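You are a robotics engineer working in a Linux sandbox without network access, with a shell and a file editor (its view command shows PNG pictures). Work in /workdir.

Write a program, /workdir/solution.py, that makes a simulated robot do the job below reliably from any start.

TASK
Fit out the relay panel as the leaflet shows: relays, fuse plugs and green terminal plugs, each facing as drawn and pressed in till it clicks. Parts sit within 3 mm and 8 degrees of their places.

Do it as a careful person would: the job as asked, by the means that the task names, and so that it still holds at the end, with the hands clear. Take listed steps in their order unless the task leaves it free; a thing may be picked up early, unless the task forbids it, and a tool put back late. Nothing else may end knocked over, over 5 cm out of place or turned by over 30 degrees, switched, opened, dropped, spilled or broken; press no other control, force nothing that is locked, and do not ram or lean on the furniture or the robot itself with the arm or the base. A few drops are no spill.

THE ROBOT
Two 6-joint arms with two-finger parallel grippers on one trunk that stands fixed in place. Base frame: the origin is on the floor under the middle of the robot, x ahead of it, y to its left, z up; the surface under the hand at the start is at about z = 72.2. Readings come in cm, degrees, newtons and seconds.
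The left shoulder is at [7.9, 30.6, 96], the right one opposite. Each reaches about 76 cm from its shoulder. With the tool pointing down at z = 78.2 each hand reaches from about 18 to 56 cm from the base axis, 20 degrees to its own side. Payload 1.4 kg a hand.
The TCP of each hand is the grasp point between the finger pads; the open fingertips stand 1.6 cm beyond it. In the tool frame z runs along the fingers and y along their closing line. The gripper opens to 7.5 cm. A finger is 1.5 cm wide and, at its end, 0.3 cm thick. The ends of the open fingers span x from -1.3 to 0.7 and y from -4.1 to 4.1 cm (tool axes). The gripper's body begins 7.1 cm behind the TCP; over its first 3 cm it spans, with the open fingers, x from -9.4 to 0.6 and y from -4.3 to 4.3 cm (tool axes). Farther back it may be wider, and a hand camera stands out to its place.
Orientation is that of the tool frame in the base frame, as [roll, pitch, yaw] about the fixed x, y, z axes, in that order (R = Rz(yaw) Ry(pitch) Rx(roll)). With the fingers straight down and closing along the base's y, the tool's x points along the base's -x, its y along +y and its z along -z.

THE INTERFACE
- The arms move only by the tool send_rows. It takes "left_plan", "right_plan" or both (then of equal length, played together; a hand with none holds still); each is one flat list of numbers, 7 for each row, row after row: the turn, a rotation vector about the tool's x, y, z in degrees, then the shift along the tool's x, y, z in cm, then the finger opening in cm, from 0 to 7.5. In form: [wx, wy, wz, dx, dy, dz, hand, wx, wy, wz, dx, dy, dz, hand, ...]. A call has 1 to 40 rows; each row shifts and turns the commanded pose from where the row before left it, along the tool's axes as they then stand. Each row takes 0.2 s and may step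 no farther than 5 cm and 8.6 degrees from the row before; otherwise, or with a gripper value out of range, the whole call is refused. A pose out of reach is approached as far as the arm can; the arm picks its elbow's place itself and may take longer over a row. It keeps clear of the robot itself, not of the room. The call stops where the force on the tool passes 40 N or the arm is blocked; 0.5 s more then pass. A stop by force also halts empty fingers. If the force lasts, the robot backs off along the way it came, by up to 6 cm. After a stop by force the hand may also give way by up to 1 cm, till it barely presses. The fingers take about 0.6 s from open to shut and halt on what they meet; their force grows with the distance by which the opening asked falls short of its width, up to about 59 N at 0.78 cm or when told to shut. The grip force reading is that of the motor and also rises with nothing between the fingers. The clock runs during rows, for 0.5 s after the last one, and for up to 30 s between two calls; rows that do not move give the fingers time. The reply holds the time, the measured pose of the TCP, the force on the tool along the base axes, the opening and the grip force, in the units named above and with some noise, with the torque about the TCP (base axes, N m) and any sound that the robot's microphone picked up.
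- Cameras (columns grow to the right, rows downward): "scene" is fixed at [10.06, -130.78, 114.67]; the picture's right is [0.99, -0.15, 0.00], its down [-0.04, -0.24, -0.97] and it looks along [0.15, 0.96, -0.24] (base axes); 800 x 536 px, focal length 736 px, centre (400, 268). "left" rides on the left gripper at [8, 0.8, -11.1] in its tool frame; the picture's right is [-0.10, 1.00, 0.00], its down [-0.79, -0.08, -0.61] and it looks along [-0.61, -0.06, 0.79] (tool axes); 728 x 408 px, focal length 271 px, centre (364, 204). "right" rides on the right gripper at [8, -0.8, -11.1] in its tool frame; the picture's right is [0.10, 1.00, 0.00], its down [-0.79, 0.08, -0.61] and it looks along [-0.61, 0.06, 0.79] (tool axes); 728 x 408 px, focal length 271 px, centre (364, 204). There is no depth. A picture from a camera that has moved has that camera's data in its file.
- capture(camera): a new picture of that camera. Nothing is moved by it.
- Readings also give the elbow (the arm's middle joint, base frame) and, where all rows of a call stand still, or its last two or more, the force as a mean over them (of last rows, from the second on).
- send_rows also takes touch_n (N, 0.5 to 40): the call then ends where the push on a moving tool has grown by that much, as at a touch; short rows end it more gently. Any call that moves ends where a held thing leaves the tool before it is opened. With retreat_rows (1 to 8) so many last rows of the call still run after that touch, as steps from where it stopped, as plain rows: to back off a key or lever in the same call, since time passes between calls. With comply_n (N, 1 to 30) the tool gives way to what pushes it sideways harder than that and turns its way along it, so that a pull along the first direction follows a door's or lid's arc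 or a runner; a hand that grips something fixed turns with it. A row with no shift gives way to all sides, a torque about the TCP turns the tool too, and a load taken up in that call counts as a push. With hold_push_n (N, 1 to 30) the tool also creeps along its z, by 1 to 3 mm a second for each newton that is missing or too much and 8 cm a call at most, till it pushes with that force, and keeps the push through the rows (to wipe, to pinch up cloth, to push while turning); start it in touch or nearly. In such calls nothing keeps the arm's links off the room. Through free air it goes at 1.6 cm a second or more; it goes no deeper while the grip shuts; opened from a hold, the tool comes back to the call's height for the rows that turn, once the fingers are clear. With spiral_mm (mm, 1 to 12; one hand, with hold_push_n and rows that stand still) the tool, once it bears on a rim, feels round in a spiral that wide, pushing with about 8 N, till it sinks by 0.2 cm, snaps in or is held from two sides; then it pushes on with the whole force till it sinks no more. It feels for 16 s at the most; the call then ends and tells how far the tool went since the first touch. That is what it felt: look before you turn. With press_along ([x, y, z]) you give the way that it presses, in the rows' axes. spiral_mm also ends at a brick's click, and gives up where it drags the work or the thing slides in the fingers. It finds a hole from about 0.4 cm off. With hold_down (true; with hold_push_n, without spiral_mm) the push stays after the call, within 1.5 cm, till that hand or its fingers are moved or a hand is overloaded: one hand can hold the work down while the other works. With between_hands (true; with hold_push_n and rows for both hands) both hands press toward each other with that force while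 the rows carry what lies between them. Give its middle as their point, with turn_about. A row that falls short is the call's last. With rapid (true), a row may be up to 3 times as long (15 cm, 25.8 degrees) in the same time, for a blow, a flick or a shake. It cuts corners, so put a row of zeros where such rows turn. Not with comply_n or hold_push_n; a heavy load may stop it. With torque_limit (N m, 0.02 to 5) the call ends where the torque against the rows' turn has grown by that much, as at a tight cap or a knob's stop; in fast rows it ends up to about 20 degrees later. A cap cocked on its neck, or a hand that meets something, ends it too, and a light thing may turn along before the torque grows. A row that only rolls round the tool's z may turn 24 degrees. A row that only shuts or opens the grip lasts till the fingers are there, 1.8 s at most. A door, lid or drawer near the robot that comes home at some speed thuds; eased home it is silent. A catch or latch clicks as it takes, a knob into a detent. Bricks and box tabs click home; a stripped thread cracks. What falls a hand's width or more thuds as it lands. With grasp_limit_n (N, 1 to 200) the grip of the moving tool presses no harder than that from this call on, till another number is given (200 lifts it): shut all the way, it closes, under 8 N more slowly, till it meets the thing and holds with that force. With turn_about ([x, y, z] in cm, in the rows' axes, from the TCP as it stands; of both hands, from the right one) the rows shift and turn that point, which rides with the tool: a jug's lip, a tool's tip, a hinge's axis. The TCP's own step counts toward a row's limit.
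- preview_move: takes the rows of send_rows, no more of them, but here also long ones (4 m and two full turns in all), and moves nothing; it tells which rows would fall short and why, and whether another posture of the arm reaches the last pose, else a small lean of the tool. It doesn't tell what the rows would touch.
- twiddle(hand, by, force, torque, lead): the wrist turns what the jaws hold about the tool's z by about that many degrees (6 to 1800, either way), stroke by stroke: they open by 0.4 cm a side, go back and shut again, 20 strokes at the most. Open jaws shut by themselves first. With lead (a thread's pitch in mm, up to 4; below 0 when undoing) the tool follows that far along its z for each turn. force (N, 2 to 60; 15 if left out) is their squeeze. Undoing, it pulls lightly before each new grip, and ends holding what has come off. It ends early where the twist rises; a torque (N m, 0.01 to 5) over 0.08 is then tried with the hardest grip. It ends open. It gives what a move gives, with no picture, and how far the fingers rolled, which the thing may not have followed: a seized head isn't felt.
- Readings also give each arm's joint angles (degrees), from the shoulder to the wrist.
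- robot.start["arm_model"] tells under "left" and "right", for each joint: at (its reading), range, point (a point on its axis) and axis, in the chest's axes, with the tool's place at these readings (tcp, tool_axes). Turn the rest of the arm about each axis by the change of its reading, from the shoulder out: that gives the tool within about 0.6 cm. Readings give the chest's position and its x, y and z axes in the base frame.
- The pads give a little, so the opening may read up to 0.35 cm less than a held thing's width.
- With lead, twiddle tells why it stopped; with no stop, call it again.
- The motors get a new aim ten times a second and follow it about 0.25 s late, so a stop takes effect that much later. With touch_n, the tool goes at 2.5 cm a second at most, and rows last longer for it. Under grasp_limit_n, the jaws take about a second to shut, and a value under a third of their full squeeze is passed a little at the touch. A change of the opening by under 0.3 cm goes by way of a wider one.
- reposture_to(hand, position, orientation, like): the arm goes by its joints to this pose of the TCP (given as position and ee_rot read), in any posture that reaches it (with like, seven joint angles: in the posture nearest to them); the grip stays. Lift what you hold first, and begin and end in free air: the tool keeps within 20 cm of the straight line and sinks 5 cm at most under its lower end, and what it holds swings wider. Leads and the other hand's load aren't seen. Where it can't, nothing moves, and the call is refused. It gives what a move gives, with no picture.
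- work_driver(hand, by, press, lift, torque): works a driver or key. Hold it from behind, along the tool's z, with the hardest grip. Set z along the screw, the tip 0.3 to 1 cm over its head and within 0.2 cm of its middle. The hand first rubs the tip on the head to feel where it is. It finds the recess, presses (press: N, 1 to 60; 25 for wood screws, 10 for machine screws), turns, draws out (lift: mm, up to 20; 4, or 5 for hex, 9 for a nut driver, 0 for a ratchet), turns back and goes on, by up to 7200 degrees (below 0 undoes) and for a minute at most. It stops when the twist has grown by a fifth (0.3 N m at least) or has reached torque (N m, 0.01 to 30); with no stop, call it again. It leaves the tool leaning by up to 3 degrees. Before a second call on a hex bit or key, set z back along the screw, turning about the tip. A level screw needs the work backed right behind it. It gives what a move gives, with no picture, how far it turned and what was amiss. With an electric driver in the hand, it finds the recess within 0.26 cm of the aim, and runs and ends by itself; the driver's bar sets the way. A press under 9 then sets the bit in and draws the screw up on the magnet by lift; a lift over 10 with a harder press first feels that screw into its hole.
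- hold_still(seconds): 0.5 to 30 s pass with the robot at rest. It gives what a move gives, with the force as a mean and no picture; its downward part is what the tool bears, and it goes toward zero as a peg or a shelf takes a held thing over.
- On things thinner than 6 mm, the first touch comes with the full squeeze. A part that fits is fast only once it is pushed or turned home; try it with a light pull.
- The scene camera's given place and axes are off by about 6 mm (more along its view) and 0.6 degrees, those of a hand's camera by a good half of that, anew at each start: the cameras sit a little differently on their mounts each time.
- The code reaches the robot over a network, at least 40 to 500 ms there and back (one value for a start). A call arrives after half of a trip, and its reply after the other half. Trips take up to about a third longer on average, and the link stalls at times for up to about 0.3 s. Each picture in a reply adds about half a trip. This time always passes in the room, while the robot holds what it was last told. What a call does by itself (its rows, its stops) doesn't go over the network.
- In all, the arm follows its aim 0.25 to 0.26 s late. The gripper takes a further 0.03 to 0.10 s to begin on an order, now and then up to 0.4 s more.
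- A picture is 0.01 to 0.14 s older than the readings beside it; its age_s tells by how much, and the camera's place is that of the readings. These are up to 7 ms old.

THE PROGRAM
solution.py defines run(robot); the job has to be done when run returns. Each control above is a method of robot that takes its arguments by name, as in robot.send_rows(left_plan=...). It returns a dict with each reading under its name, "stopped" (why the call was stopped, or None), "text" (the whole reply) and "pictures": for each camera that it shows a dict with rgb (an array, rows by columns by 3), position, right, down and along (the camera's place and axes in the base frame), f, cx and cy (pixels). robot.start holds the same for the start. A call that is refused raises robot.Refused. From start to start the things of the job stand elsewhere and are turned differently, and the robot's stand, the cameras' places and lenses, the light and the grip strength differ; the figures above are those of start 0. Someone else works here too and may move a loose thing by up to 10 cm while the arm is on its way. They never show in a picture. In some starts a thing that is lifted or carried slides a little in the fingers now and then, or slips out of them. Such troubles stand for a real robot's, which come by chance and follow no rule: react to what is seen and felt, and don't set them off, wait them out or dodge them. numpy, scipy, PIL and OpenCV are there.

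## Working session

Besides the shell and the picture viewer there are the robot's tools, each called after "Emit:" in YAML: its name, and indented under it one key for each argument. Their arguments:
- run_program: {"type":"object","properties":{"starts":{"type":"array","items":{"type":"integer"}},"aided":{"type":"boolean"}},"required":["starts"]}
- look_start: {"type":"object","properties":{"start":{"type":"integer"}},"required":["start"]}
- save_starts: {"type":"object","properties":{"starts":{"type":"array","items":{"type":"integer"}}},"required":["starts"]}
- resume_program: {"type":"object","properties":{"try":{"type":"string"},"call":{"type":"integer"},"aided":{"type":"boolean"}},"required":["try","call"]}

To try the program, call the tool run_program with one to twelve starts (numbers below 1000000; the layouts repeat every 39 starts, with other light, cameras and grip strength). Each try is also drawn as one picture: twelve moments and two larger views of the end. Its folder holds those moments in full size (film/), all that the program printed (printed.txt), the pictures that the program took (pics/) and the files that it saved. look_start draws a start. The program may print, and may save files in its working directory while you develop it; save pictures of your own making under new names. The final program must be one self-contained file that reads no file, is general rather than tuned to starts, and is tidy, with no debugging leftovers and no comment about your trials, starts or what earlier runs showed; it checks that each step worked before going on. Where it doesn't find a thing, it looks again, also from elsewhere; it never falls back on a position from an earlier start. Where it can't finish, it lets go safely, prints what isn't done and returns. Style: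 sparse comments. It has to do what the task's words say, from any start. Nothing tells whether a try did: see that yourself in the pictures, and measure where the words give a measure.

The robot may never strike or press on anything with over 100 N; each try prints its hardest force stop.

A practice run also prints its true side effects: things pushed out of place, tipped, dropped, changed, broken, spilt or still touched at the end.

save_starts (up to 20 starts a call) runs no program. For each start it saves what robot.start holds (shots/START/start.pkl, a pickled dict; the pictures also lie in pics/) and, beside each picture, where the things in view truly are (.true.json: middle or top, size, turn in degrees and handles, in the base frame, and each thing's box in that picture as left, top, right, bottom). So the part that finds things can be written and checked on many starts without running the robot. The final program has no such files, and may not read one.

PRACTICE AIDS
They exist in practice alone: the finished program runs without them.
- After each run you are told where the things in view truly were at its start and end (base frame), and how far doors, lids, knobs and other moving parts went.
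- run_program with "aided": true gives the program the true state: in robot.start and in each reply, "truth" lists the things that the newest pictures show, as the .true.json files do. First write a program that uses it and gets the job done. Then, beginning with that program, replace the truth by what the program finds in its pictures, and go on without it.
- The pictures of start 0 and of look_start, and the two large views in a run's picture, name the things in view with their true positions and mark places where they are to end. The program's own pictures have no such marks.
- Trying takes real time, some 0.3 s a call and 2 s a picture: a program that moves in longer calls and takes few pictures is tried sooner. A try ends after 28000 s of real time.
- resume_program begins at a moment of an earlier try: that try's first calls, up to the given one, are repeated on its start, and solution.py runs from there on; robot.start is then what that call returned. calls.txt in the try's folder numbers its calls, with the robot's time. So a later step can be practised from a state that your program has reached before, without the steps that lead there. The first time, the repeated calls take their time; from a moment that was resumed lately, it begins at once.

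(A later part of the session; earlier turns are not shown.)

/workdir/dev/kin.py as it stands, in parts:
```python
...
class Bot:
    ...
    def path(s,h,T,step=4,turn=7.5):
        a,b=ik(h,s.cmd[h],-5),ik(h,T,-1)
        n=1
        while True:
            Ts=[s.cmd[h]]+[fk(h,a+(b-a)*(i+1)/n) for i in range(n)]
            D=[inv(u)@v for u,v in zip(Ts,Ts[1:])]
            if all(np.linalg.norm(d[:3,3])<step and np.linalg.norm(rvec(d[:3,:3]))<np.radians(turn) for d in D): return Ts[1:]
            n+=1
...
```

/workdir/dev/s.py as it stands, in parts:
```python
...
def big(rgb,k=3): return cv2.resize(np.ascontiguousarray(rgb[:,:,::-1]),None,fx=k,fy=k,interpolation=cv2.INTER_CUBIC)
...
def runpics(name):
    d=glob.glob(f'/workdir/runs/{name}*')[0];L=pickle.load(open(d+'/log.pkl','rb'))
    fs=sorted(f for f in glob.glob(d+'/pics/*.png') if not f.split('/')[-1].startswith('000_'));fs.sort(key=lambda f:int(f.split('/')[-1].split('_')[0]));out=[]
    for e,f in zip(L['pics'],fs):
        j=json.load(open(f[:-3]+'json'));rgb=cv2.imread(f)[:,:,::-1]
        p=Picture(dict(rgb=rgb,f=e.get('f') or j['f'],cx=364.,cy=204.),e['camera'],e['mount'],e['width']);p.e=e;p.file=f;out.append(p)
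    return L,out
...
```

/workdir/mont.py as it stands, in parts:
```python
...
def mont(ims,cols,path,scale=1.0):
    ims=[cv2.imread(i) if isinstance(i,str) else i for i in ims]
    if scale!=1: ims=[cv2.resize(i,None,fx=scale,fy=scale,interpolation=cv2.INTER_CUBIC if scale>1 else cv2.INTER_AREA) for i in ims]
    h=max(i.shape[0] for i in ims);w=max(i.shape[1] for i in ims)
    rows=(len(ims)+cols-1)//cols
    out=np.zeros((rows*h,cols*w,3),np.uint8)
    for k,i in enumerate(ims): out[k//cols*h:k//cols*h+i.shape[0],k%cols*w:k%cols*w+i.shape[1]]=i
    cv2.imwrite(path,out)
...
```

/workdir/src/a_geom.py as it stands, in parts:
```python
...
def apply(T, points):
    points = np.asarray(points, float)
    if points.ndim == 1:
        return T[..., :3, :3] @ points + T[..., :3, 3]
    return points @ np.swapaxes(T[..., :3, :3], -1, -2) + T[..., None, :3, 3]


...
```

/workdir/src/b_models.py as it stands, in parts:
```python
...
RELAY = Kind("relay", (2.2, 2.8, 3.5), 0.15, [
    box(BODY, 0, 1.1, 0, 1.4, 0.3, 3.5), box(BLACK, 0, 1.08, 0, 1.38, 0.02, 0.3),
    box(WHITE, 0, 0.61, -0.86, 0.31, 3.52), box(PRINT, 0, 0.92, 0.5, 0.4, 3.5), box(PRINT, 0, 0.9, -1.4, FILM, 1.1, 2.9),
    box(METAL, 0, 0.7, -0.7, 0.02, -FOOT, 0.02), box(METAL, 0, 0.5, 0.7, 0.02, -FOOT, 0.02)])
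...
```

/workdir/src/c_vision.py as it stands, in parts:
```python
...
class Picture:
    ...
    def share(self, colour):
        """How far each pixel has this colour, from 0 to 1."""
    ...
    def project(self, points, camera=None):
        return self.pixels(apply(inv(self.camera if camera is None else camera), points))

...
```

```bash
cd /workdir && cat dev/s.py dev/fake.py dev/fits.py dev/calls.py dev/ed.py mont.py dump.py; ls; ls shots | tr '\n' ' '
```

```text
import sys,glob,pickle,time,json
sys.path[:0]=['/workdir']
for _f in sorted(glob.glob('/workdir/src/*.py')): exec(compile(open(_f).read(),_f,'exec'))
from mont import mont
from dump import truth
np.set_printoptions(precision=3,suppress=True,linewidth=170)
def load(name): return pickle.load(open(glob.glob(f'/workdir/runs/{name}/log.pkl')[0],'rb'))
def pics(L,tag=None): return [e for e in L if e['kind']=='pic' and (tag is None or e['tag'] in tag)]
def start(s): return pickle.load(open(f'/workdir/shots/{s}/start.pkl','rb'))
def big(rgb,k=3): return cv2.resize(np.ascontiguousarray(rgb[:,:,::-1]),None,fx=k,fy=k,interpolation=cv2.INTER_CUBIC)
def dots(im,uv,k=3,c=(0,255,255),r=1.2):
    for p in uv: cv2.circle(im,tuple(np.round((p*k-.5)*16).astype(int).tolist()),int(r*16),c,-1,16,4)
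def readq(r,h): return inverse(pose(Rotation.from_euler('xyz',r[h+'_ee_rot'],degrees=True).as_matrix(),np.array(r[h+'_position'])-(6,30*SIDES[h],96)))
def replay(name,verbose=False):
    L=load(name);M={h:ArmModel((6,30*s,96)) for h,s in SIDES.items()};cal=Calibration(list(M.values()));sl={h:np.zeros(6) for h in M};ql={};out=[]
    mt={h:fit_mount([Picture(e['pic'],np.eye(4),nominal_mount(s),7.5) for e in pics(L) if e['h']==h][:3],s) for h,s in SIDES.items()}
    for e in L:
        h=e['h'];q=readq(e['r'],h);sl[h]=np.clip(sl[h]+np.degrees(q-ql.get(h,q))/.25,-1,1);ql[h]=q
        if e['kind']!='pic':continue
        p=Picture(e['pic'],M[h].tool(q,sl[h])@mt[h],mt[h],e['r'][h+'_width']);t=time.time();p.e=e;p.state=(M[h],q,sl[h],mt[h]);out.append(p);ex=None
        if not cal.views[cal.models.index(M[h])]: C,H,n,g=search_panel(p)
        else:
            ex,S=cal.expect(*p.state);C,H,n,g=track_panel(p,ex,ex,np.linalg.inv(S),(10,7,5,3,2,2))
        if verbose:print(h,e['tag'],n,round(g,2),round(time.time()-t,2),None if ex is None else twist_between(ex@inv(mt[h]),C@inv(mt[h]))*([57.3]*3+[1]*3))
        if g>.45 and n>60: cal.add(*p.state,C,H)
        p.cache.clear()
    for p in out:p.camera=p.state[0].tool(*p.state[1:3])@p.state[3]
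    return cal,out
def crop(p,kind,T,k=3,half=42,text=''):
    c=np.round(p.project(apply(T,kind.centre)));im=big(cv2.getRectSubPix(p.raw,(2*half,2*half),tuple(map(float,c-.5))),k)
    pts,*_=visible_edges(kind,p,inv(T)@p.camera,False);dots(im,p.project(apply(T,pts))-c+half,k,(255,255,255),.5)
    for i,t in enumerate(text.split('\n')):cv2.putText(im,t,(2,12+13*i),0,.42,(255,255,255),1,16)
    return im
def tcol(t): return 'green' if 'terminal' in t['name'] else t['name'].split()[0]
KN={k.name:k for k in [RELAY,FUSE,*PLUGS.values()]}
def runpics(name):
    d=glob.glob(f'/workdir/runs/{name}*')[0];L=pickle.load(open(d+'/log.pkl','rb'))
    fs=sorted(f for f in glob.glob(d+'/pics/*.png') if not f.split('/')[-1].startswith('000_'));fs.sort(key=lambda f:int(f.split('/')[-1].split('_')[0]));out=[]
    for e,f in zip(L['pics'],fs):
        j=json.load(open(f[:-3]+'json'));rgb=cv2.imread(f)[:,:,::-1]
        p=Picture(dict(rgb=rgb,f=e.get('f') or j['f'],cx=364.,cy=204.),e['camera'],e['mount'],e['width']);p.e=e;p.file=f;out.append(p)
    return L,out
def ck(path):
    exec(open('/workdir/dev/hook.py').read().replace('def say','def _say'),globals()) if 'restore' not in globals() else None
    class R:start=None;Refused=Exception
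    return restore(R,glob.glob('/workdir/runs/'+path)[0])
def say(*a):print(*a)
"""Kinematic stand-in for the robot with a painted camera: for logic and planning only."""
import sys,time,traceback,glob;sys.path[:0]=['/workdir','/workdir/dev']
import s as S
from s import *
RGB=dict(orange=(225,120,30),blue=(35,90,200),purple=(140,60,180),red=(225,40,35),yellow=(225,200,30),green=(95,190,85))
MC={PLATE:(170,168,165),BLACK:(50,50,50),HOLE:(12,12,12),WHITE:(228,225,220),BOARD:(45,90,48),GREEN:(85,175,75),METAL:(190,190,190),SCREW:(110,110,110)}
def scene(s,seed=0):
    tr=truth(s%39);rng=np.random.default_rng(s+seed);parts=[];fix=[]
    pt=[t for t in tr if 'panel' in t['name']][0];panel=flat_pose([*pt['centre'][:2],pt['yaw']]);sheet=flat_pose([pt['centre'][0]+19,pt['centre'][1]-7,-90])
    for t in tr:
        n=t['name']
        if 'strip' in n: h=np.array(t['size'])/2;fix.append((flat_pose([*t['centre'][:2],t['yaw']]),np.array([[-h[0],-h[1],0],[h[0],h[1],1.4]])))
        elif n=='leaflet': sheet=flat_pose([*t['centre'][:2],t['yaw']])@pose(p=(0,-9.65,0))
        elif n.endswith(('relay','fuse plug','terminal plug')):
            k=RELAY if 'relay' in n else FUSE if 'fuse' in n else PLUGS[dict(thr=3,fou=4,fiv=5)[n[:3]]]
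            R=turn(Z,t['yaw'])@turn(X,t['tilt']) if k is not FUSE else turn(Z,rng.uniform(0,360))@turn(Y,90)
            parts.append(dict(k=k,c=tcol(t),T=pose(R,t['centre']-R@k.bounds.mean(0)),by={},seated=False))
    return panel,sheet,fix,parts
class Fake:
    class Refused(Exception):pass
    def __init__(s,n):
        rng=s.rng=np.random.default_rng(n);s.panel,s.sheet,s.fix,s.parts=scene(n);s.clock=0;s.npic=0;s.ncall=0;s.hits=[];st=start(n%39)
        s.m={h:ArmModel((6,30*d,96)) for h,d in SIDES.items()};s.q={h:readq(st,h) for h in SIDES};s.cmd={h:forward(s.q[h]) for h in SIDES};s.w={h:7.5 for h in SIDES}
        for m in s.m.values():m.errors[:12]=rng.normal(size=12)*ArmModel.SPREAD[:12]*.6
        s.mount={h:nudged(nominal_mount(d),rng.normal(size=6)*[.002,.002,.002,.2,.2,.3]) for h,d in SIDES.items()};s.start=s.reply()
    def tool(s,h):return s.m[h].tool(s.q[h])
    def reply(s,**k):
        r={'stopped':None,'text':' '.join(k),'clock':round(s.clock,1),'chest position':[0,0,96],**k}
        for h,d in SIDES.items():
            T=forward(s.q[h]);a=np.degrees(s.q[h]);r.update({h+'_position':T[:3,3]+s.m[h].shoulder,h+'_ee_rot':Rotation.from_matrix(T[:3,:3]).as_euler('xyz',degrees=True),h+'_width':s.w[h],h+'_force':[0,0,0],h+'_joint angles':[-d*a[0],a[1],0,a[2]+90,a[3],d*a[4]+90,-d*a[5]]})
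        return r
    def step(s,h,T):
        q=inverse(T)
        if leeway(q)<-2:return False
        s.cmd[h]=T;f=friction(q);s.q[h]=np.clip(s.q[h],q-f,q+f);t=s.tool(h)
        for p in s.parts:
            if h in p['by'] and not p['seated']:p['T']=t@p['by'][h]
        class A:model=s.m[h];mount=s.mount[h]
        it=[('table',pose(p=TABLE*Z),[(-200,-200,-20),(200,200,0)]),('sheet',s.sheet@SHEET,[(-21,0,-5),(21,29.7,0)])]+[('strip',*f) for f in s.fix]+[('panel',s.panel,b) for b in PANEL.boxes]+[(p['c'],p['T'],p['k'].bounds) for p in s.parts if not p['by']]
        B=moved(t,hand_balls(A,s.w[h]))
        if (B[:,2]-B[:,3]).min()<80 or B[:,0].max()>50:
            d=(Obstacles([i[1:] for i in it]).distances(B[:,:3])-B[:,3]*.7).min(1)
            if d.min()<-.12:s.hits.append((it[d.argmin()][0],round(float(d.min()),1),s.npic))
        return True
    def grip(s,h,w):
        t=s.tool(h);s.w[h]=w
        for p in s.parts:
            L=inv(t)@p['T'];k=p['k'];ax=abs(L[1,:3]).argmax();sp=np.ptp(k.bounds,axis=0)[ax]
            if h in p['by']:
                if w>sp:
                    del p['by'][h]
                    if not p['by'] and not p['seated']:
                        u=p['T'][:3,:3]@RESTS[rest_of(p['T']),2];R=rot(unit(np.cross(u,Z))*np.arccos(min(u[2],1)))@p['T'][:3,:3];p['T']=resting(k,R,apply(p['T'],k.centre))
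                else:s.w[h]=sp-.1
            elif w<sp-.2 and Obstacles([(L,k.bounds)]).distances(np.array([[0,0,1.3],[-.5,0,.8],[.4,0,1.3]])).min()<-.05:
                u=L[:3,ax]*np.sign(L[1,ax]);c=apply(L,k.bounds.mean(0));R=rot(unit(np.cross(u,Y))*np.arccos(min(u[1],1)))@L[:3,:3];p['by'][h]=pose(R,c*(1,0,1)-R@k.bounds.mean(0));s.w[h]=sp-.1
    def send_rows(s,**k):
        h='left' if 'left_plan' in k else 'right';rows=np.array(k[h+'_plan']).reshape(-1,7);assert len(rows)<=40 and length(rows[:,:3]).max()<8.6 and length(rows[:,3:6]).max()<5 and 0<=rows[:,6].min() and rows[:,6].max()<=7.5;s.clock+=.7;s.ncall+=1
        for r in rows:
            s.clock+=.2;s.grip(h,r[6])
            if not s.step(h,nudged(s.cmd[h],np.r_[np.radians(r[:3]),r[3:6]])):return s.reply(**{'out of reach':1})
            for p in s.parts:
              if h in p['by'] and not p['seated']:
                for st in sum(leaflet_steps(),[]):
                  for f in symmetries(p['k']):
                    G=s.panel@st.T@f;D=inv(G)@p['T'];tip=apply(D,-FOOT*Z)
                    if st.kind is p['k'] and st.colour==p['c'] and length(tip[:2])<.3 and tip[2]<-.6 and angle_between(G,p['T'])<6:
                        s.q[h]=s.m[h].joints(G@inv(p['by'][h]));s.cmd[h]=forward(s.q[h]);p['T']=G;p['seated']=True;s.clock+=4;return s.reply(heard='snap')
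        return s.reply()
    def reposture_to(s,hand,position,orientation):
        s.step(hand,pose(Rotation.from_euler('xyz',orientation,degrees=True).as_matrix(),position-s.m[hand].shoulder));s.clock+=1;return s.reply()
    def capture(s,camera):
        s.npic+=1;C=s.tool(camera)@s.mount[camera];Ci=inv(C);K=2;im=np.full((408*K,728*K,3),150,np.uint8)
        def poly(P,col):
            L=apply(Ci,P);o=[]
            for a,b in zip(L,np.roll(L,-1,0)):
                if a[2]>1:o.append(a)
                if (a[2]>1)!=(b[2]>1):o.append(a+(b-a)*(1-a[2])/(b[2]-a[2]))
            if len(o)>2:o=np.array(o);cv2.fillPoly(im,[(((o[:,:2]/o[:,2:]*271.2+(364,204))*K-.5)*8).round().astype(np.int32)],tuple(map(float,col)),8,3)
        def cube(T,b,col):
            e=apply(inv(T),C[:3,3])
            for a in range(3):
                for i in(0,1):
                    if (e[a]-b[i][a])*(2*i-1)>0:
                        v=[(b[0][j]+.008,b[1][j]-.008) for j in range(3)];v[a]=(b[i][a],);n=T[:3,a]*(2*i-1);poly(apply(T,grid(*v)[[0,1,3,2]]),np.array(col)*(.7+.3*n[2]+.1*n[0]+.05*n[1]))
        poly(np.array([[17,-55,TABLE],[95,-55,TABLE],[95,70,TABLE],[17,70,TABLE]]),(25,140,125));cube(s.panel,PANEL.boxes[0],MC[PLATE])
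        for T,b in s.fix:cube(T,b,(235,165,178))
        far=lambda T,b:-length((apply(T,np.mean(b,0))-C[:3,3])[:2])
        D=[((0 if p['T'][2,3]<74.6 and length((p['T'][:3,3]-C[:3,3])[:2])>length((s.panel[:3,3]-C[:3,3])[:2]) else 9,-length(p['T'][:3,3]-C[:3,3])),p) for p in s.parts]+[((round(b[0,2]/.8),far(s.panel,b)) if b[1,2]-b[0,2]>.05 else (round(b[0,2]/.8)-.5,0),(b,m)) for b,m in list(zip(PANEL.boxes,PANEL.materials))[1:]]
        poly(apply(s.sheet@SHEET,[(-21,0,0),(21,0,0),(21,29.7,0),(-21,29.7,0)]),(220,218,212))
        for _,p in sorted(D,key=lambda d:d[0]):
            if isinstance(p,tuple):cube(s.panel,p[0],MC[p[1]]);continue
            k=p['k'];e=apply(inv(p['T']),C[:3,3]);b0=k.boxes[0]
            for i in sorted(range(len(k.boxes)),key=lambda i:0 if i==0 else (1 if (((k.boxes[i,0]>b0[1]-.02)&(e>b0[1]))|((k.boxes[i,1]<b0[0]+.02)&(e<b0[0]))).any() else -i)):
                m=k.materials[i];c=np.array(RGB[p['c']]);cube(p['T'],k.boxes[i],c if m==BODY else c*.8+45 if m==PRINT else MC[m])
        for h in sorted(SIDES,key=lambda h:h==camera):
            t=s.tool(h);e=apply(inv(t),C[:3,3])
            for rim in finger_rims(s.w[h]):
                if h==camera and any(h in p['by'] for p in s.parts):rim=np.vstack([rim[4:],rim[-1]*(1,0,1)+rim[4]*Y])
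                elif h!=camera and e[1]/rim[4,1]<1:continue
                poly(apply(t,rim),(42,42,42))
            cube(t,[(-7.4,-s.w[h]/2-2.3,-11),(.7,s.w[h]/2+2.3,-5.4)],(55,55,55))
        im[335*K:,250*K:480*K]=45
        im=cv2.GaussianBlur(cv2.resize(im,(728,408),interpolation=cv2.INTER_AREA),(0,0),.5);s.last=im
        return {'pictures':{camera:dict(rgb=im,f=271.2,cx=364.,cy=204.)}}
if __name__=='__main__':
    import os,io,contextlib;os.chdir('/tmp');code=compile(open('/workdir/solution.py').read(),'/workdir/solution.py','exec')
    for n in map(int,sys.argv[1:]):
        r=Fake(n);t=time.time();g={'__name__':'sol'};exec(code,g)
        with open(f'/tmp/fake{n}.txt','w') as f,contextlib.redirect_stdout(f):
            try:g['run'](r)
            except Exception:traceback.print_exc(limit=-3)
        cv2.imwrite('/workdir/v/f.png',r.last[:,:,::-1])
        print(n,'seated',sum(p['seated'] for p in r.parts),'of',len(r.parts),'clock',round(r.clock),'pics',r.npic,'calls',r.ncall,'cpu',round(time.time()-t),'hits',list({(a,c):(a,b,c) for a,b,c in r.hits}.values())[:6],flush=True)
import sys;sys.path[:0]=['/workdir/dev']
from s import *
L,P=runpics(sys.argv[1]);ims=[]
for a in sys.argv[2:]:
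    r=list(map(int,a.split('-')))
    for i in range(r[0],min(r[-1]+1,len(P))):
        p=P[i]
        if 'fit' in p.e: ims.append(crop(p,KN[p.e['fit'][0]],p.e['fit'][1],2.5,48,f"{i} {p.e.get('tag','')}"))
        elif p.e['held']: h=p.e['held'][0];ims.append(crop(p,KN[h[1]],h[3]@h[2],2.5,48,f'{i}'))
mont(ims,6,'/workdir/v/a.png')
import sys;sys.path[:0]=['/workdir/dev']
from s import *
np.set_printoptions(precision=2,suppress=True,linewidth=200,formatter={'float':lambda x:f'{x:5.2f}'})
L=load(sys.argv[1]+'*');a,b=map(int,sys.argv[2:4]);last={};la={}
for c in L['calls']:
    if c['call']=='capture':
        if a<=c['n']<=b:print(c['n'],'pic')
        continue
    for h in c['hands'] or [c['args']['hand']]:
        q=readq(c['r'],h);aim=c['aim'][h]
        if a<=c['n']<=b and h in last:print(c['n'],h[0],'daim',np.degrees(aim-la[h]),'dq',np.degrees(q-last[h]),'lag/fr',(aim-q)/friction(q),'dp',forward(q)[:3,3]-forward(last[h])[:3,3])
        last[h]=q;la[h]=aim
print(np.degrees(friction(q)))
def sub(path,*pairs):
    p='/workdir/src/'+path;s=open(p).read()
    for a,b in zip(pairs[::2],pairs[1::2]):
        assert s.count(a)==1,(s.count(a),a)
        s=s.replace(a,b)
    open(p,'w').write(s)
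def between(path,a,b,new):
    p='/workdir/src/'+path;s=open(p).read();assert s.count(a)==1,(s.count(a),a)
    i=s.index(a);j=s.index(b,i+len(a)) if b else len(s)
    open(p,'w').write(s[:i]+new+s[j:])
import cv2,numpy as np,sys
def mont(ims,cols,path,scale=1.0):
    ims=[cv2.imread(i) if isinstance(i,str) else i for i in ims]
    if scale!=1: ims=[cv2.resize(i,None,fx=scale,fy=scale,interpolation=cv2.INTER_CUBIC if scale>1 else cv2.INTER_AREA) for i in ims]
    h=max(i.shape[0] for i in ims);w=max(i.shape[1] for i in ims)
    rows=(len(ims)+cols-1)//cols
    out=np.zeros((rows*h,cols*w,3),np.uint8)
    for k,i in enumerate(ims): out[k//cols*h:k//cols*h+i.shape[0],k%cols*w:k%cols*w+i.shape[1]]=i
    cv2.imwrite(path,out)
if __name__=='__main__':
    mont(sys.argv[3:],int(sys.argv[1]),'v/a.png',float(sys.argv[2]))
import json,sys,glob
def truth(s):
    out=[]
    for c in ('scene','right','left'):
        for t in json.load(open(f'/workdir/shots/{s}/pics/000_{c}.true.json'))['things']:
            if not any(o['name']==t['name'] and o['centre']==t['centre'] for o in out):
                t['cams']=c[0]; out.append(t)
            else:
                [o for o in out if o['name']==t['name'] and o['centre']==t['centre']][0]['cams']+=c[0]
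    return out
if __name__=='__main__':
  for s in map(int,sys.argv[1:]):
    print('---',s)
    for t in truth(s): print(' ',t['name'][:18],t['centre'],t['size'] if 'strip' in t['name'] or 'panel' in t['name'] else '',t['yaw'],t['tilt'],t['cams'],{k:v for k,v in t.items() if k not in('name','centre','size','yaw','tilt','foot_top_z','box','cams')} or '')
build.py
dev
dump.py
maps.py
mont.py
pics
runs
shots
solution.py
src
start0
v
0 1 10 11 12 13 14 15 16 17 18 19 2 20 21 22 23 24 25 26 27 28 29 3 30 31 32 33 34 35 36 37 38 4 5 6 7 8 9 
```

```bash
cd /workdir && export OPENBLAS_NUM_THREADS=1 && cut -c1-170 runs/017_start0/say.txt | grep -v -E "touch|press|checkpoint|reached" | sed -n 1,75p; python3 dev/fits.py 017 42-45 57-62
```

```text
[24 c56 13] examine orange [('relay', 0, 0.71), ('relay', 4, 3.72), ('relay', 4, 4.77)] snug 0.95
[24 c56 13] pick left 0.8066666666666664 [-1. -0. -0.] [ 0.    0.37 -0.93] 4.4
[25 c58 14] review orange [('relay', 0, 2.73), ('relay', 5, 5.49), ('relay', 4, 6.65)] snug 0.89 [ 0.11  0.01 -0.08]
[25 c63 14] shut 2.06 2.100000000006229 relay
[26 c65 14] held orange   [0.63 0.64] [-0.03  0.1   0.09] [-0.02 -0.01 -0.01] 2.06
[26 c65 14] next 0.7624764185058936 1000.0 3.3283270814091295
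[27 c67 14] held orange   [0.72 0.74] [ 0.09 -0.04 -0.05] [-0.01 -0.    0.05] 2.06
[27 c67 14] sight [-0.79  0.43 -0.65  0.21 -0.77  1.79] [-0.11  0.13 -0.02]
[28 c72 14] held orange   [0.67 0.69] [ 0.13 -0.03 -0.08] [-0.02 -0.01  0.02] 2.06
[28 c72 14] sight [-0.24  0.31 -0.4   0.01  0.16 -0.11] [ 0.01 -0.02 -0.03]
[28 c72 14] seated K1 76.17023618978858
[29 c77 15] examine orange [('relay', 0, 1.03), ('relay', 0, 4.12), ('relay', 4, 4.49)] snug 0.92
[29 c77 15] pick right 2.8453655794060144 [-1. -0. -0.] [ 0.   -0.21 -0.98] 4.4
[30 c81 16] review orange [('relay', 0, 0.64), ('relay', 4, 7.18), ('relay', 4, 7.54)] snug 0.92 [0.22 0.28 0.07]
[30 c83 16] TROUBLE out of reach
[31 c87 16] examine blue [('relay', 0, 0.22), ('relay', 0, 3.59), ('relay', 4, 4.21)] snug 0.85
[31 c87 17] pick left 0.8066666666666664 [0. 1. 0.] [ 0.37  0.   -0.93] 5.0
[32 c89 17] review blue [('relay', 0, 0.73), ('relay', 0, 6.62), ('relay', 0, 7.42)] snug 0.86 [-0.07 -0.17 -0.07]
[32 c94 17] shut 2.71 2.7000000000048217 relay
[33 c96 17] held blue   [0.5  0.54] [-0.08 -0.04  0.13] [ 0.09 -0.   -0.  ] 2.71
[33 c96 18] next 0.7625703442802164 1000.0 3.340612615990222
[34 c98 18] held blue   [0.53 0.54] [0.07 0.01 0.  ] [ 0.02  0.   -0.03] 2.71
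[34 c98 18] sight [-0.92  1.32 -0.66 -0.01 -0.56  1.37] [-0.12  0.12 -0.  ]
[35 c105 18] held blue   [0.57 0.54] [-0.01 -0.01  0.08] [ 0.02 -0.01 -0.03] 2.71
[35 c105 18] sight [-0.86  1.2   0.71 -0.51 -0.01  2.05] [ 0.08 -0.01  0.04]
[36 c111 18] held blue   [0.44 0.41] [-0.02  0.    0.1 ] [ 0.01  0.01 -0.01] 2.7
[36 c111 18] sight [-0.6   0.51  0.24  0.13 -0.02 -0.04] [ 0.05 -0.04 -0.02]
[36 c111 18] seated K2 76.18268277229046
[37 c118 19] examine purple [('relay', 0, 0.95), ('relay', 0, 3.88), ('relay', 4, 4.12)] snug 0.93
[37 c118 19] pick right 0.0 [-0. -1. -0.] [ 0.  0. -1.] 5.0
[38 c120 19] review purple [('relay', 0, 1.63), ('relay', 4, 7.11), ('relay', 4, 7.67)] snug 0.94 [-0.03 -0.   -0.06]
[38 c124 19] shut 2.71 2.700000000004446 relay
[39 c126 19] held purple   [0.86 0.89] [ 0.26 -0.14 -0.12] [0.04 0.   0.02] 2.71
[39 c126 20] next 0.0001690845825217839 1000.0 3.174363156570022
[40 c128 20] held purple   [0.85 0.84] [ 0.2   0.08 -0.06] [ 0.01  0.   -0.03] 2.71
[40 c128 20] sight [-0.1  -0.23 -0.39  0.33 -0.06  2.17] [-0.05 -0.07 -0.09]
[41 c134 20] held purple   [0.85 0.85] [ 0.04  0.15 -0.03] [ 0.02  0.   -0.02] 2.7
[41 c134 20] sight [-0.77 -0.2  -0.02 -0.09  0.01 -0.03] [ 0.12 -0.02 -0.07]
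[41 c134 20] seated K5 76.13154199155021
[42 c141 21] examine blue [('relay', 0, 6.62), ('relay', 0, 6.72), ('relay', 0, 6.74)] snug 0.22
[43 c143 21] review blue [('relay', 0, 11.05), ('relay', 0, 11.57), ('relay', 4, 11.93)] snug 0.38 [-0.32  0.49  0.01]
[44 c145 21] review blue [('relay', 5, 16.61), ('relay', 0, 17.12), ('relay', 0, 17.37)] snug 0.31 [-0.4  -0.65  0.1 ]
[44 c145 22] pick left 2.0 [1. 0. 0.] [ 0. -0.  1.] 4.4
[45 c147 22] review blue [('relay', 5, 21.08), ('relay', 4, 21.81), ('relay', 0, 22.55)] snug 0.30 [0.38 0.02 0.01]
[45 c147 22] TROUBLE it does not lie as it seemed to
[46 c149 22] examine orange [('relay', 0, 1.36), ('relay', 4, 4.35), ('relay', 0, 4.65)] snug 0.92
[46 c149 23] pick left 3.9365895432695828 [-0.  1. -0.] [-0. -0. -1.] 5.013765349941988
[47 c151 23] review orange [('relay', 0, 2.05), ('relay', 4, 8.07), ('relay', 4, 8.19)] snug 0.95 [-0.01 -0.    0.07]
[47 c156 23] shut 2.71 2.700000000005322 relay
[48 c158 23] held orange   [0.72 0.91] [-0.52 -0.36  0.17] [ 0.15 -0.01  0.05] 2.71
[48 c158 24] next 1000.0 1000.0 3.3471350422213177
[48 c158 24] put down [25.2  8.  73. ]
[49 c160 24] held orange   [0.72 0.73] [-0.14 -0.17  0.03] [-0.01  0.02  0.02] 2.7
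[50 c167 24] examine orange [('relay', 0, 1.48), ('relay', 4, 4.31), ('relay', 0, 4.88)] snug 0.90
[50 c167 25] pick right 0.0 [-1. -0. -0.] [ 0.  0. -1.] 4.4
[51 c171 25] review orange [('relay', 0, 1.52), ('relay', 4, 7.44), ('relay', 4, 7.95)] snug 0.88 [-0.11  0.18  0.13]
[51 c177 25] shut 2.06 2.100000000003977 relay
[52 c179 25] held orange   [0.78 0.83] [ 0.   -0.17 -0.15] [-0.05 -0.   -0.04] 2.06
[52 c179 25] next 0.0006396711834241477 1000.0 3.096409723513837
[53 c181 26] held orange   [0.81 0.82] [-0.12 -0.14 -0.07] [ 0.    0.01 -0.02] 2.05
[53 c181 26] sight [-0.58 -0.62 -0.88  0.76 -0.31  1.9 ] [-0.14 -0.08 -0.09]
[54 c189 26] held orange   [0.81 0.82] [ 0.01 -0.12 -0.06] [ 0.   -0.   -0.01] 2.05
[54 c189 26] sight [-0.65 -0.07  0.23 -0.2  -0.17  1.67] [ 0.12 -0.    0.07]
[55 c196 26] held orange   [0.79 0.81] [-0.11 -0.11  0.  ] [ 0.01  0.01 -0.01] 2.05
[55 c196 26] sight [ 0.33 -0.34 -0.51  0.29  0.03  1.73] [-0.07 -0.03  0.06]
[56 c203 26] held orange   [0.79 0.79] [ 0.01 -0.06 -0.02] [ 0.   -0.   -0.01] 2.05
[56 c203 26] sight [ 0.17  0.03  0.16  0.04  0.13 -0.15] [-0.09  0.03 -0.09]
[56 c203 26] seated K4 76.10577851705077
[57 c210 27] examine blue [('relay', 4, 5.54), ('relay', 0, 5.92), ('relay', 0, 6.57)] snug 0.17
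[58 c212 27] review blue [('relay', 4, 11.15), ('relay', 0, 11.45), ('relay', 0, 11.78)] snug 0.17 [-0.83  0.45  0.01]
[59 c214 27] review blue [('relay', 4, 16.32), ('relay', 0, 16.47), ('relay', 0, 16.72)] snug 0.29 [0.08 0.08 0.02]
[59 c214 28] pick left 3.292014773261397 [ 1.  0. -0.] [0.   0.98 0.21] 4.4
[59 c215 28] STOP {'stopped': None, 'clock': 377.0, 'left hand out of reach, approached as far as the arm can': "row 35 (row 35: the arm would meet the robot's body; shor
[59 c216 28] TROUBLE out of reach
[60 c218 28] examine blue [('relay', 0, 0.83), ('relay', 4, 4.67), ('relay', 0, 4.83)] snug 0.83
```

View /workdir/v/a.png

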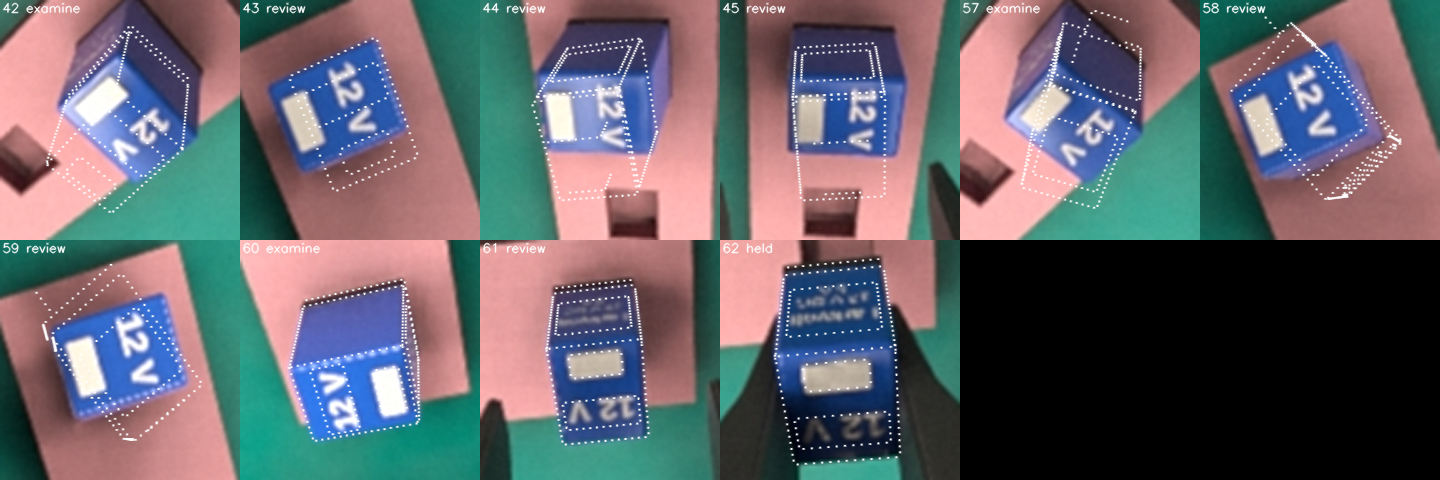

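```bash
cd /workdir && export OPENBLAS_NUM_THREADS=1 && cat > /tmp/t.py <<'E'
import sys;sys.path[:0]=['/workdir/dev']
from s import *
L,P=runpics('017');ims=[]
for i in (42,44,57,37,38,39):
    p=P[i];c=np.round(p.project(apply(p.e['fit'][1],RELAY.centre))).astype(int);w=np.s_[max(c[1]-48,0):c[1]+48,c[0]-48:c[0]+48]
    ims.append(big(p.raw[w],2))
    for n in ('blue','purple','light','pink','mat'):ims.append(big(np.dstack([p.share(n)[w]*255]*3).astype(np.uint8),2))
    h,s_,v=[a[w] for a in p.cache['hsv']];m=(h>195)&(h<320)&(s_>.25)
    print(i,p.balance,np.histogram(h[m],np.arange(195,321,5))[0])
    ims.append(cv2.resize(cv2.applyColorMap((np.clip((h-200)/100,0,1)*255*m).astype(np.uint8),2),None,fx=2,fy=2))
mont(ims,7,'/workdir/v/a.png')
E
python3 /tmp/t.py
```

```text
42 [0.937 0.99  1.084] [ 13  14  14  21  31 614 444 106 117 336 198 117  67  69  72  81  59  18  13  16  11   7   6  10  15]
44 [0.944 0.991 1.074] [  6  13   4   5   7 397 692 124 146 320 246  93  55  18  36  45  15   8   6   2  10  11   8   4  18]
57 [0.939 0.989 1.083] [ 11  16  12  17  30 545 448 133 269 256 161  67  67  50  53  58  52  41  16  12  14   9  18  11  15]
37 [0.929 0.993 1.09 ] [ 36  33  31  30  35  23  30  42  40  38  60 172 494 167 182 825   0   0   0   0   0   0   0   0   0]
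38 [0.928 0.994 1.091] [ 33  39  33  32  23  26  21  26  29  34  71 181 491 144 194 853   3   0   0   0   0   0   0   0   0]
39 [0.928 0.994 1.091] [  33   29   22   25   18   32   21   27   17   24   36   75  116 1141  507 1315  126    3    0    0    0    0    0    0    0]
```

View /workdir/v/a.png

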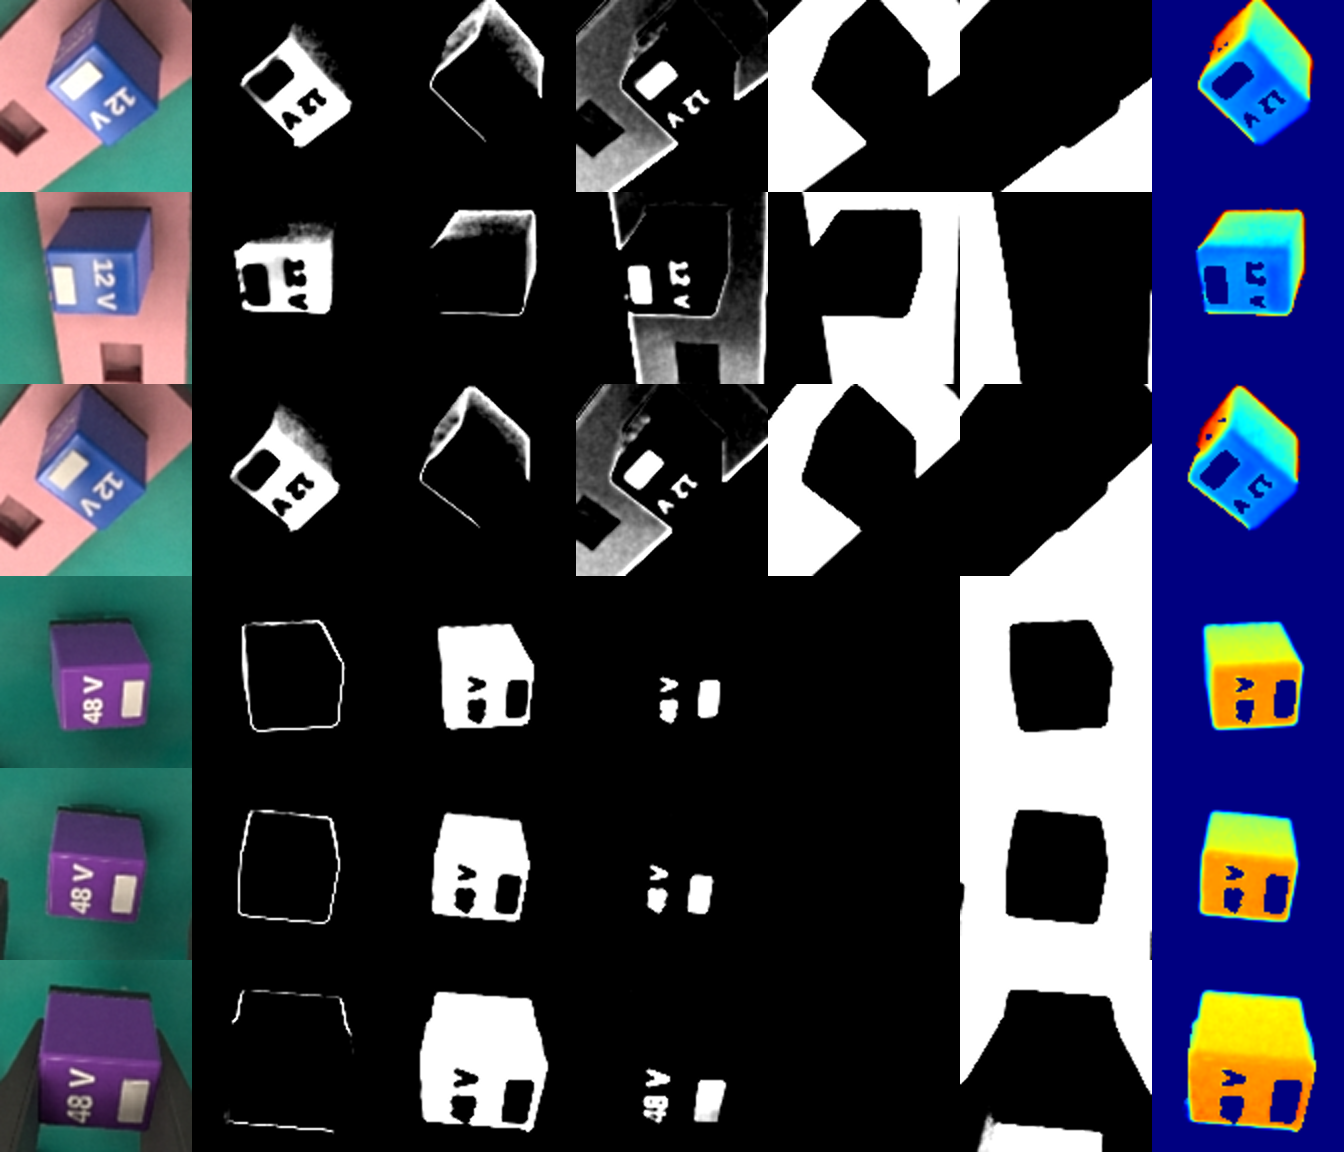

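```bash
cd /workdir && export OPENBLAS_NUM_THREADS=1 && cut -c1-150 runs/017_start0/say.txt | grep -E "held|offered|taken|TROUBLE|meet|seated" | sed -n '28,200p' | grep -v "out of reach" | cut -c1-110 | tail -62; python3 - <<'E'
import sys;sys.path[:0]=['/workdir/dev']
from s import *
L,P=runpics('017')
print([(i,p.e['tag'][0],p.e['colour'][0]) for i,p in enumerate(P) if p.e.get('tag') in('held','offered') and p.e['colour'] in('green','yellow','red')])
E
```

```text
[97 c369 44] held yellow   [0.45 0.75] [-0.2   7.53  0.59] [0.23 0.01 0.1 ] 2.88
[97 c369 44] meet [26.36  3.87 81.79] [1. 0. 0.] [ 0.  0. -1.] 1.118244122108377
[98 c371 44] held yellow   [0.86 0.89] [-0.03 -0.05  0.01] [ 0.02 -0.01  0.01] 2.88
[99 c374 45] offered yellow  snug 0.57 [-0.6   0.03  0.51] 1.823514976462243
[100 c376 45] offered yellow  snug 0.64 [-0.89  0.12  0.87] 0.9461490332089892
[101 c381 45] taken 1.24 1.1500000000044108 2.88
[102 c386 45] held yellow   [0.46 0.69] [  1.51 -16.72  -0.86] [-0.31 -0.08  0.49] 1.21
[103 c388 46] held yellow   [0.58 0.72] [ 1.29  6.35 -0.19] [-0.33  0.03  0.46] 1.21
[104 c395 46] held yellow   [0.75 0.76] [-0.1  -0.01  0.2 ] [-0.02  0.05 -0.01] 1.19
[105 c401 47] held yellow   [0.48 0.74] [-0.11 -5.13  0.37] [-0.28 -0.01 -0.03] 1.19
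[105 c401 47] seated F2 75.9078936742924
[108 c416 49] held red   [0.45 0.81] [-0.16  5.96  0.37] [0.03 0.01 0.31] 2.89
[108 c416 49] meet [46.07 17.15 80.8 ] [1. 0. 0.] [ 0.  0. -1.] 2.1855115091991304
[109 c418 49] held red   [0.87 0.87] [ 0.02 -0.01 -0.01] [-0.    0.01 -0.01] 2.89
[110 c421 49] offered red  snug 0.64 [ 0.25 -0.84 -0.12] 2.5592951962468424
[111 c423 50] offered red  snug 0.63 [ 0.63 -0.94 -0.05] 2.5274770229421724
[112 c431 50] taken 1.27 1.1500000000038066 2.89
[113 c436 50] held red   [0.7  0.78] [ 0.29 -1.47  0.1 ] [ 0.25 -0.02 -0.37] 1.2
[114 c438 50] held red   [0.77 0.79] [0.02 0.09 0.02] [ 0.01 -0.   -0.03] 1.19
[115 c443 51] held red   [0.78 0.8 ] [0.02 0.11 0.03] [ 0.    0.   -0.02] 1.19
[115 c443 51] seated F1 75.89266384793505
[117 c452 52] TROUBLE it does not lie as it seemed to
[121 c465 54] held green   [0.27 0.52] [-0.11 12.32  0.  ] [-0.39  0.02 -0.09] 1.92
[121 c465 55] meet [34.03  4.77 91.06] [0. 1. 0.] [ 0.52  0.   -0.86] 1.295966525947775
[122 c467 55] held green   [0.66 0.7 ] [0.01 0.   0.02] [-0.01 -0.    0.01] 1.92
[123 c470 55] offered green  snug 0.41 [-0.67 -0.12  0.44] 0.3994432154445722
[124 c472 55] offered green  snug 0.38 [-0.77 -0.01  0.8 ] 1.0804832404485283
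[125 c477 55] taken 0.0 1.5000000000033376 1.92
[125 c479 55] TROUBLE the other hand missed the part
[125 c481 56] meet [34.35  2.77 86.49] [0. 1. 0.] [ 0.52  0.   -0.86] 1.3045717368470524
[126 c483 56] held green   [0.66 0.77] [-0.   -7.92  0.13] [0.14 0.   0.01] 1.92
[127 c486 56] offered green  snug 0.59 [-0.33  0.16  0.62] 1.1530089668922328
[128 c488 56] offered green  snug 0.64 [-0.25  0.18  0.55] 1.5362649447762986
[129 c492 56] taken 1.54 1.5000000000029468 1.92
[130 c497 57] held green   [0.52 0.72] [-0.52  1.37  0.83] [-0.19  0.04  0.5 ] 1.54
[131 c499 57] held green   [0.8  0.73] [-0.14  0.02  0.12] [-0.  0.  0.] 1.54
[132 c506 57] held green   [0.69 0.59] [-0.04  0.01 -0.03] [-0.01 -0.01 -0.01] 1.54
[132 c506 57] seated X3 75.8403437136249
[136 c523 59] held green   [0.69 0.54] [-0.02  0.12  0.06] [0.06 0.02 0.05] 2.42
[136 c523 59] meet [ 30.57 -14.14  80.51] [0. 1. 0.] [ 0.37  0.   -0.93] 0.7238687341612647
[137 c525 60] held green   [0.84 0.75] [ 0.03 -0.01  0.12] [0.01 0.01 0.  ] 2.42
[138 c528 60] offered green  snug 0.62 [0.31 0.33 0.32] 0.9066466726139439
[139 c530 60] offered green  snug 0.66 [0.25 0.25 0.32] 1.3703240084690502
[140 c535 60] taken 1.54 1.5000000000031575 2.41
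[141 c540 60] held green   [0.7  0.73] [0.02 0.15 0.02] [-0.03  0.02 -0.  ] 1.54
[142 c542 61] held green   [0.77 0.67] [0.01 0.11 0.01] [-0.02 -0.01  0.01] 1.54
[143 c546 61] held green   [0.7  0.56] [-0.  0.  0.] [-0.01 -0.01  0.01] 1.54
[143 c546 61] seated X2 75.87533288448705
[146 c564 62] held green   [0.68 0.83] [-0.25  0.12  0.84] [ 0.2   0.04 -0.23] 1.42
[146 c564 62] TROUBLE no room to change hands
[146 c564 63] TROUBLE no room to change hands
[147 c566 64] held green   [0.81 0.87] [0.05 0.1  0.08] [ 0.02 -0.01 -0.04] 1.42
[152 c586 65] held green   [0.56 0.73] [0.11 4.36 0.18] [0.32 0.01 0.04] 1.4
[152 c586 66] meet [ 27.97 -15.6   88.19] [0. 1. 0.] [ 0.21  0.   -0.98] 0.4041049426228524
[153 c588 66] held green   [0.88 0.9 ] [ 0.03 -0.08  0.09] [-0.    0.02  0.01] 1.4
[154 c591 66] offered green  snug 0.69 [0.3  0.48 0.59] 1.5505499467692965
[155 c593 66] offered green  snug 0.68 [0.29 0.44 0.51] 1.2327116143875108
[156 c598 66] taken 1.56 1.5000000000027243 1.4
[157 c603 66] held green   [0.55 0.6 ] [-0.05 -0.02  0.06] [-0.    0.03  0.04] 1.55
[158 c605 67] held green   [0.36 0.34] [-0.03 -0.04  0.06] [-0.03  0.01 -0.01] 1.55
[159 c609 67] held green   [0.35 0.34] [-0.01 -0.03  0.01] [0.   0.   0.01] 1.54
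[159 c609 67] seated X1 75.83075686721318
[(97, 'h', 'y'), (98, 'h', 'y'), (99, 'o', 'y'), (100, 'o', 'y'), (102, 'h', 'y'), (103, 'h', 'y'), (104, 'h', 'y'), (105, 'h', 'y'), (108, 'h', 'r'), (109, 'h', 'r'), (110, 'o', 'r'), (111, 'o', 'r'), (113, 'h', 'r'), (114, 'h', 'r'), (115, 'h', 'r'), (121, 'h', 'g'), (122, 'h', 'g'), (123, 'o', 'g'), (124, 'o', 'g'), (126, 'h', 'g'), (127, 'o', 'g'), (128, 'o', 'g'), (130, 'h', 'g'), (131, 'h', 'g'), (132, 'h', 'g'), (136, 'h', 'g'), (137, 'h', 'g'), (138, 'o', 'g'), (139, 'o', 'g'), (141, 'h', 'g'), (142, 'h', 'g'), (143, 'h', 'g'), (146, 'h', 'g'), (147, 'h', 'g'), (152, 'h', 'g'), (153, 'h', 'g'), (154, 'o', 'g'), (155, 'o', 'g'), (157, 'h', 'g'), (158, 'h', 'g'), (159, 'h', 'g')]
```

```bash
cd /workdir && export OPENBLAS_NUM_THREADS=1 && python3 dev/fits.py 017 97 100-105 108 111-113 121 124-126 128-130 132 136 146 152 157 158
```

```text
(no output)
```

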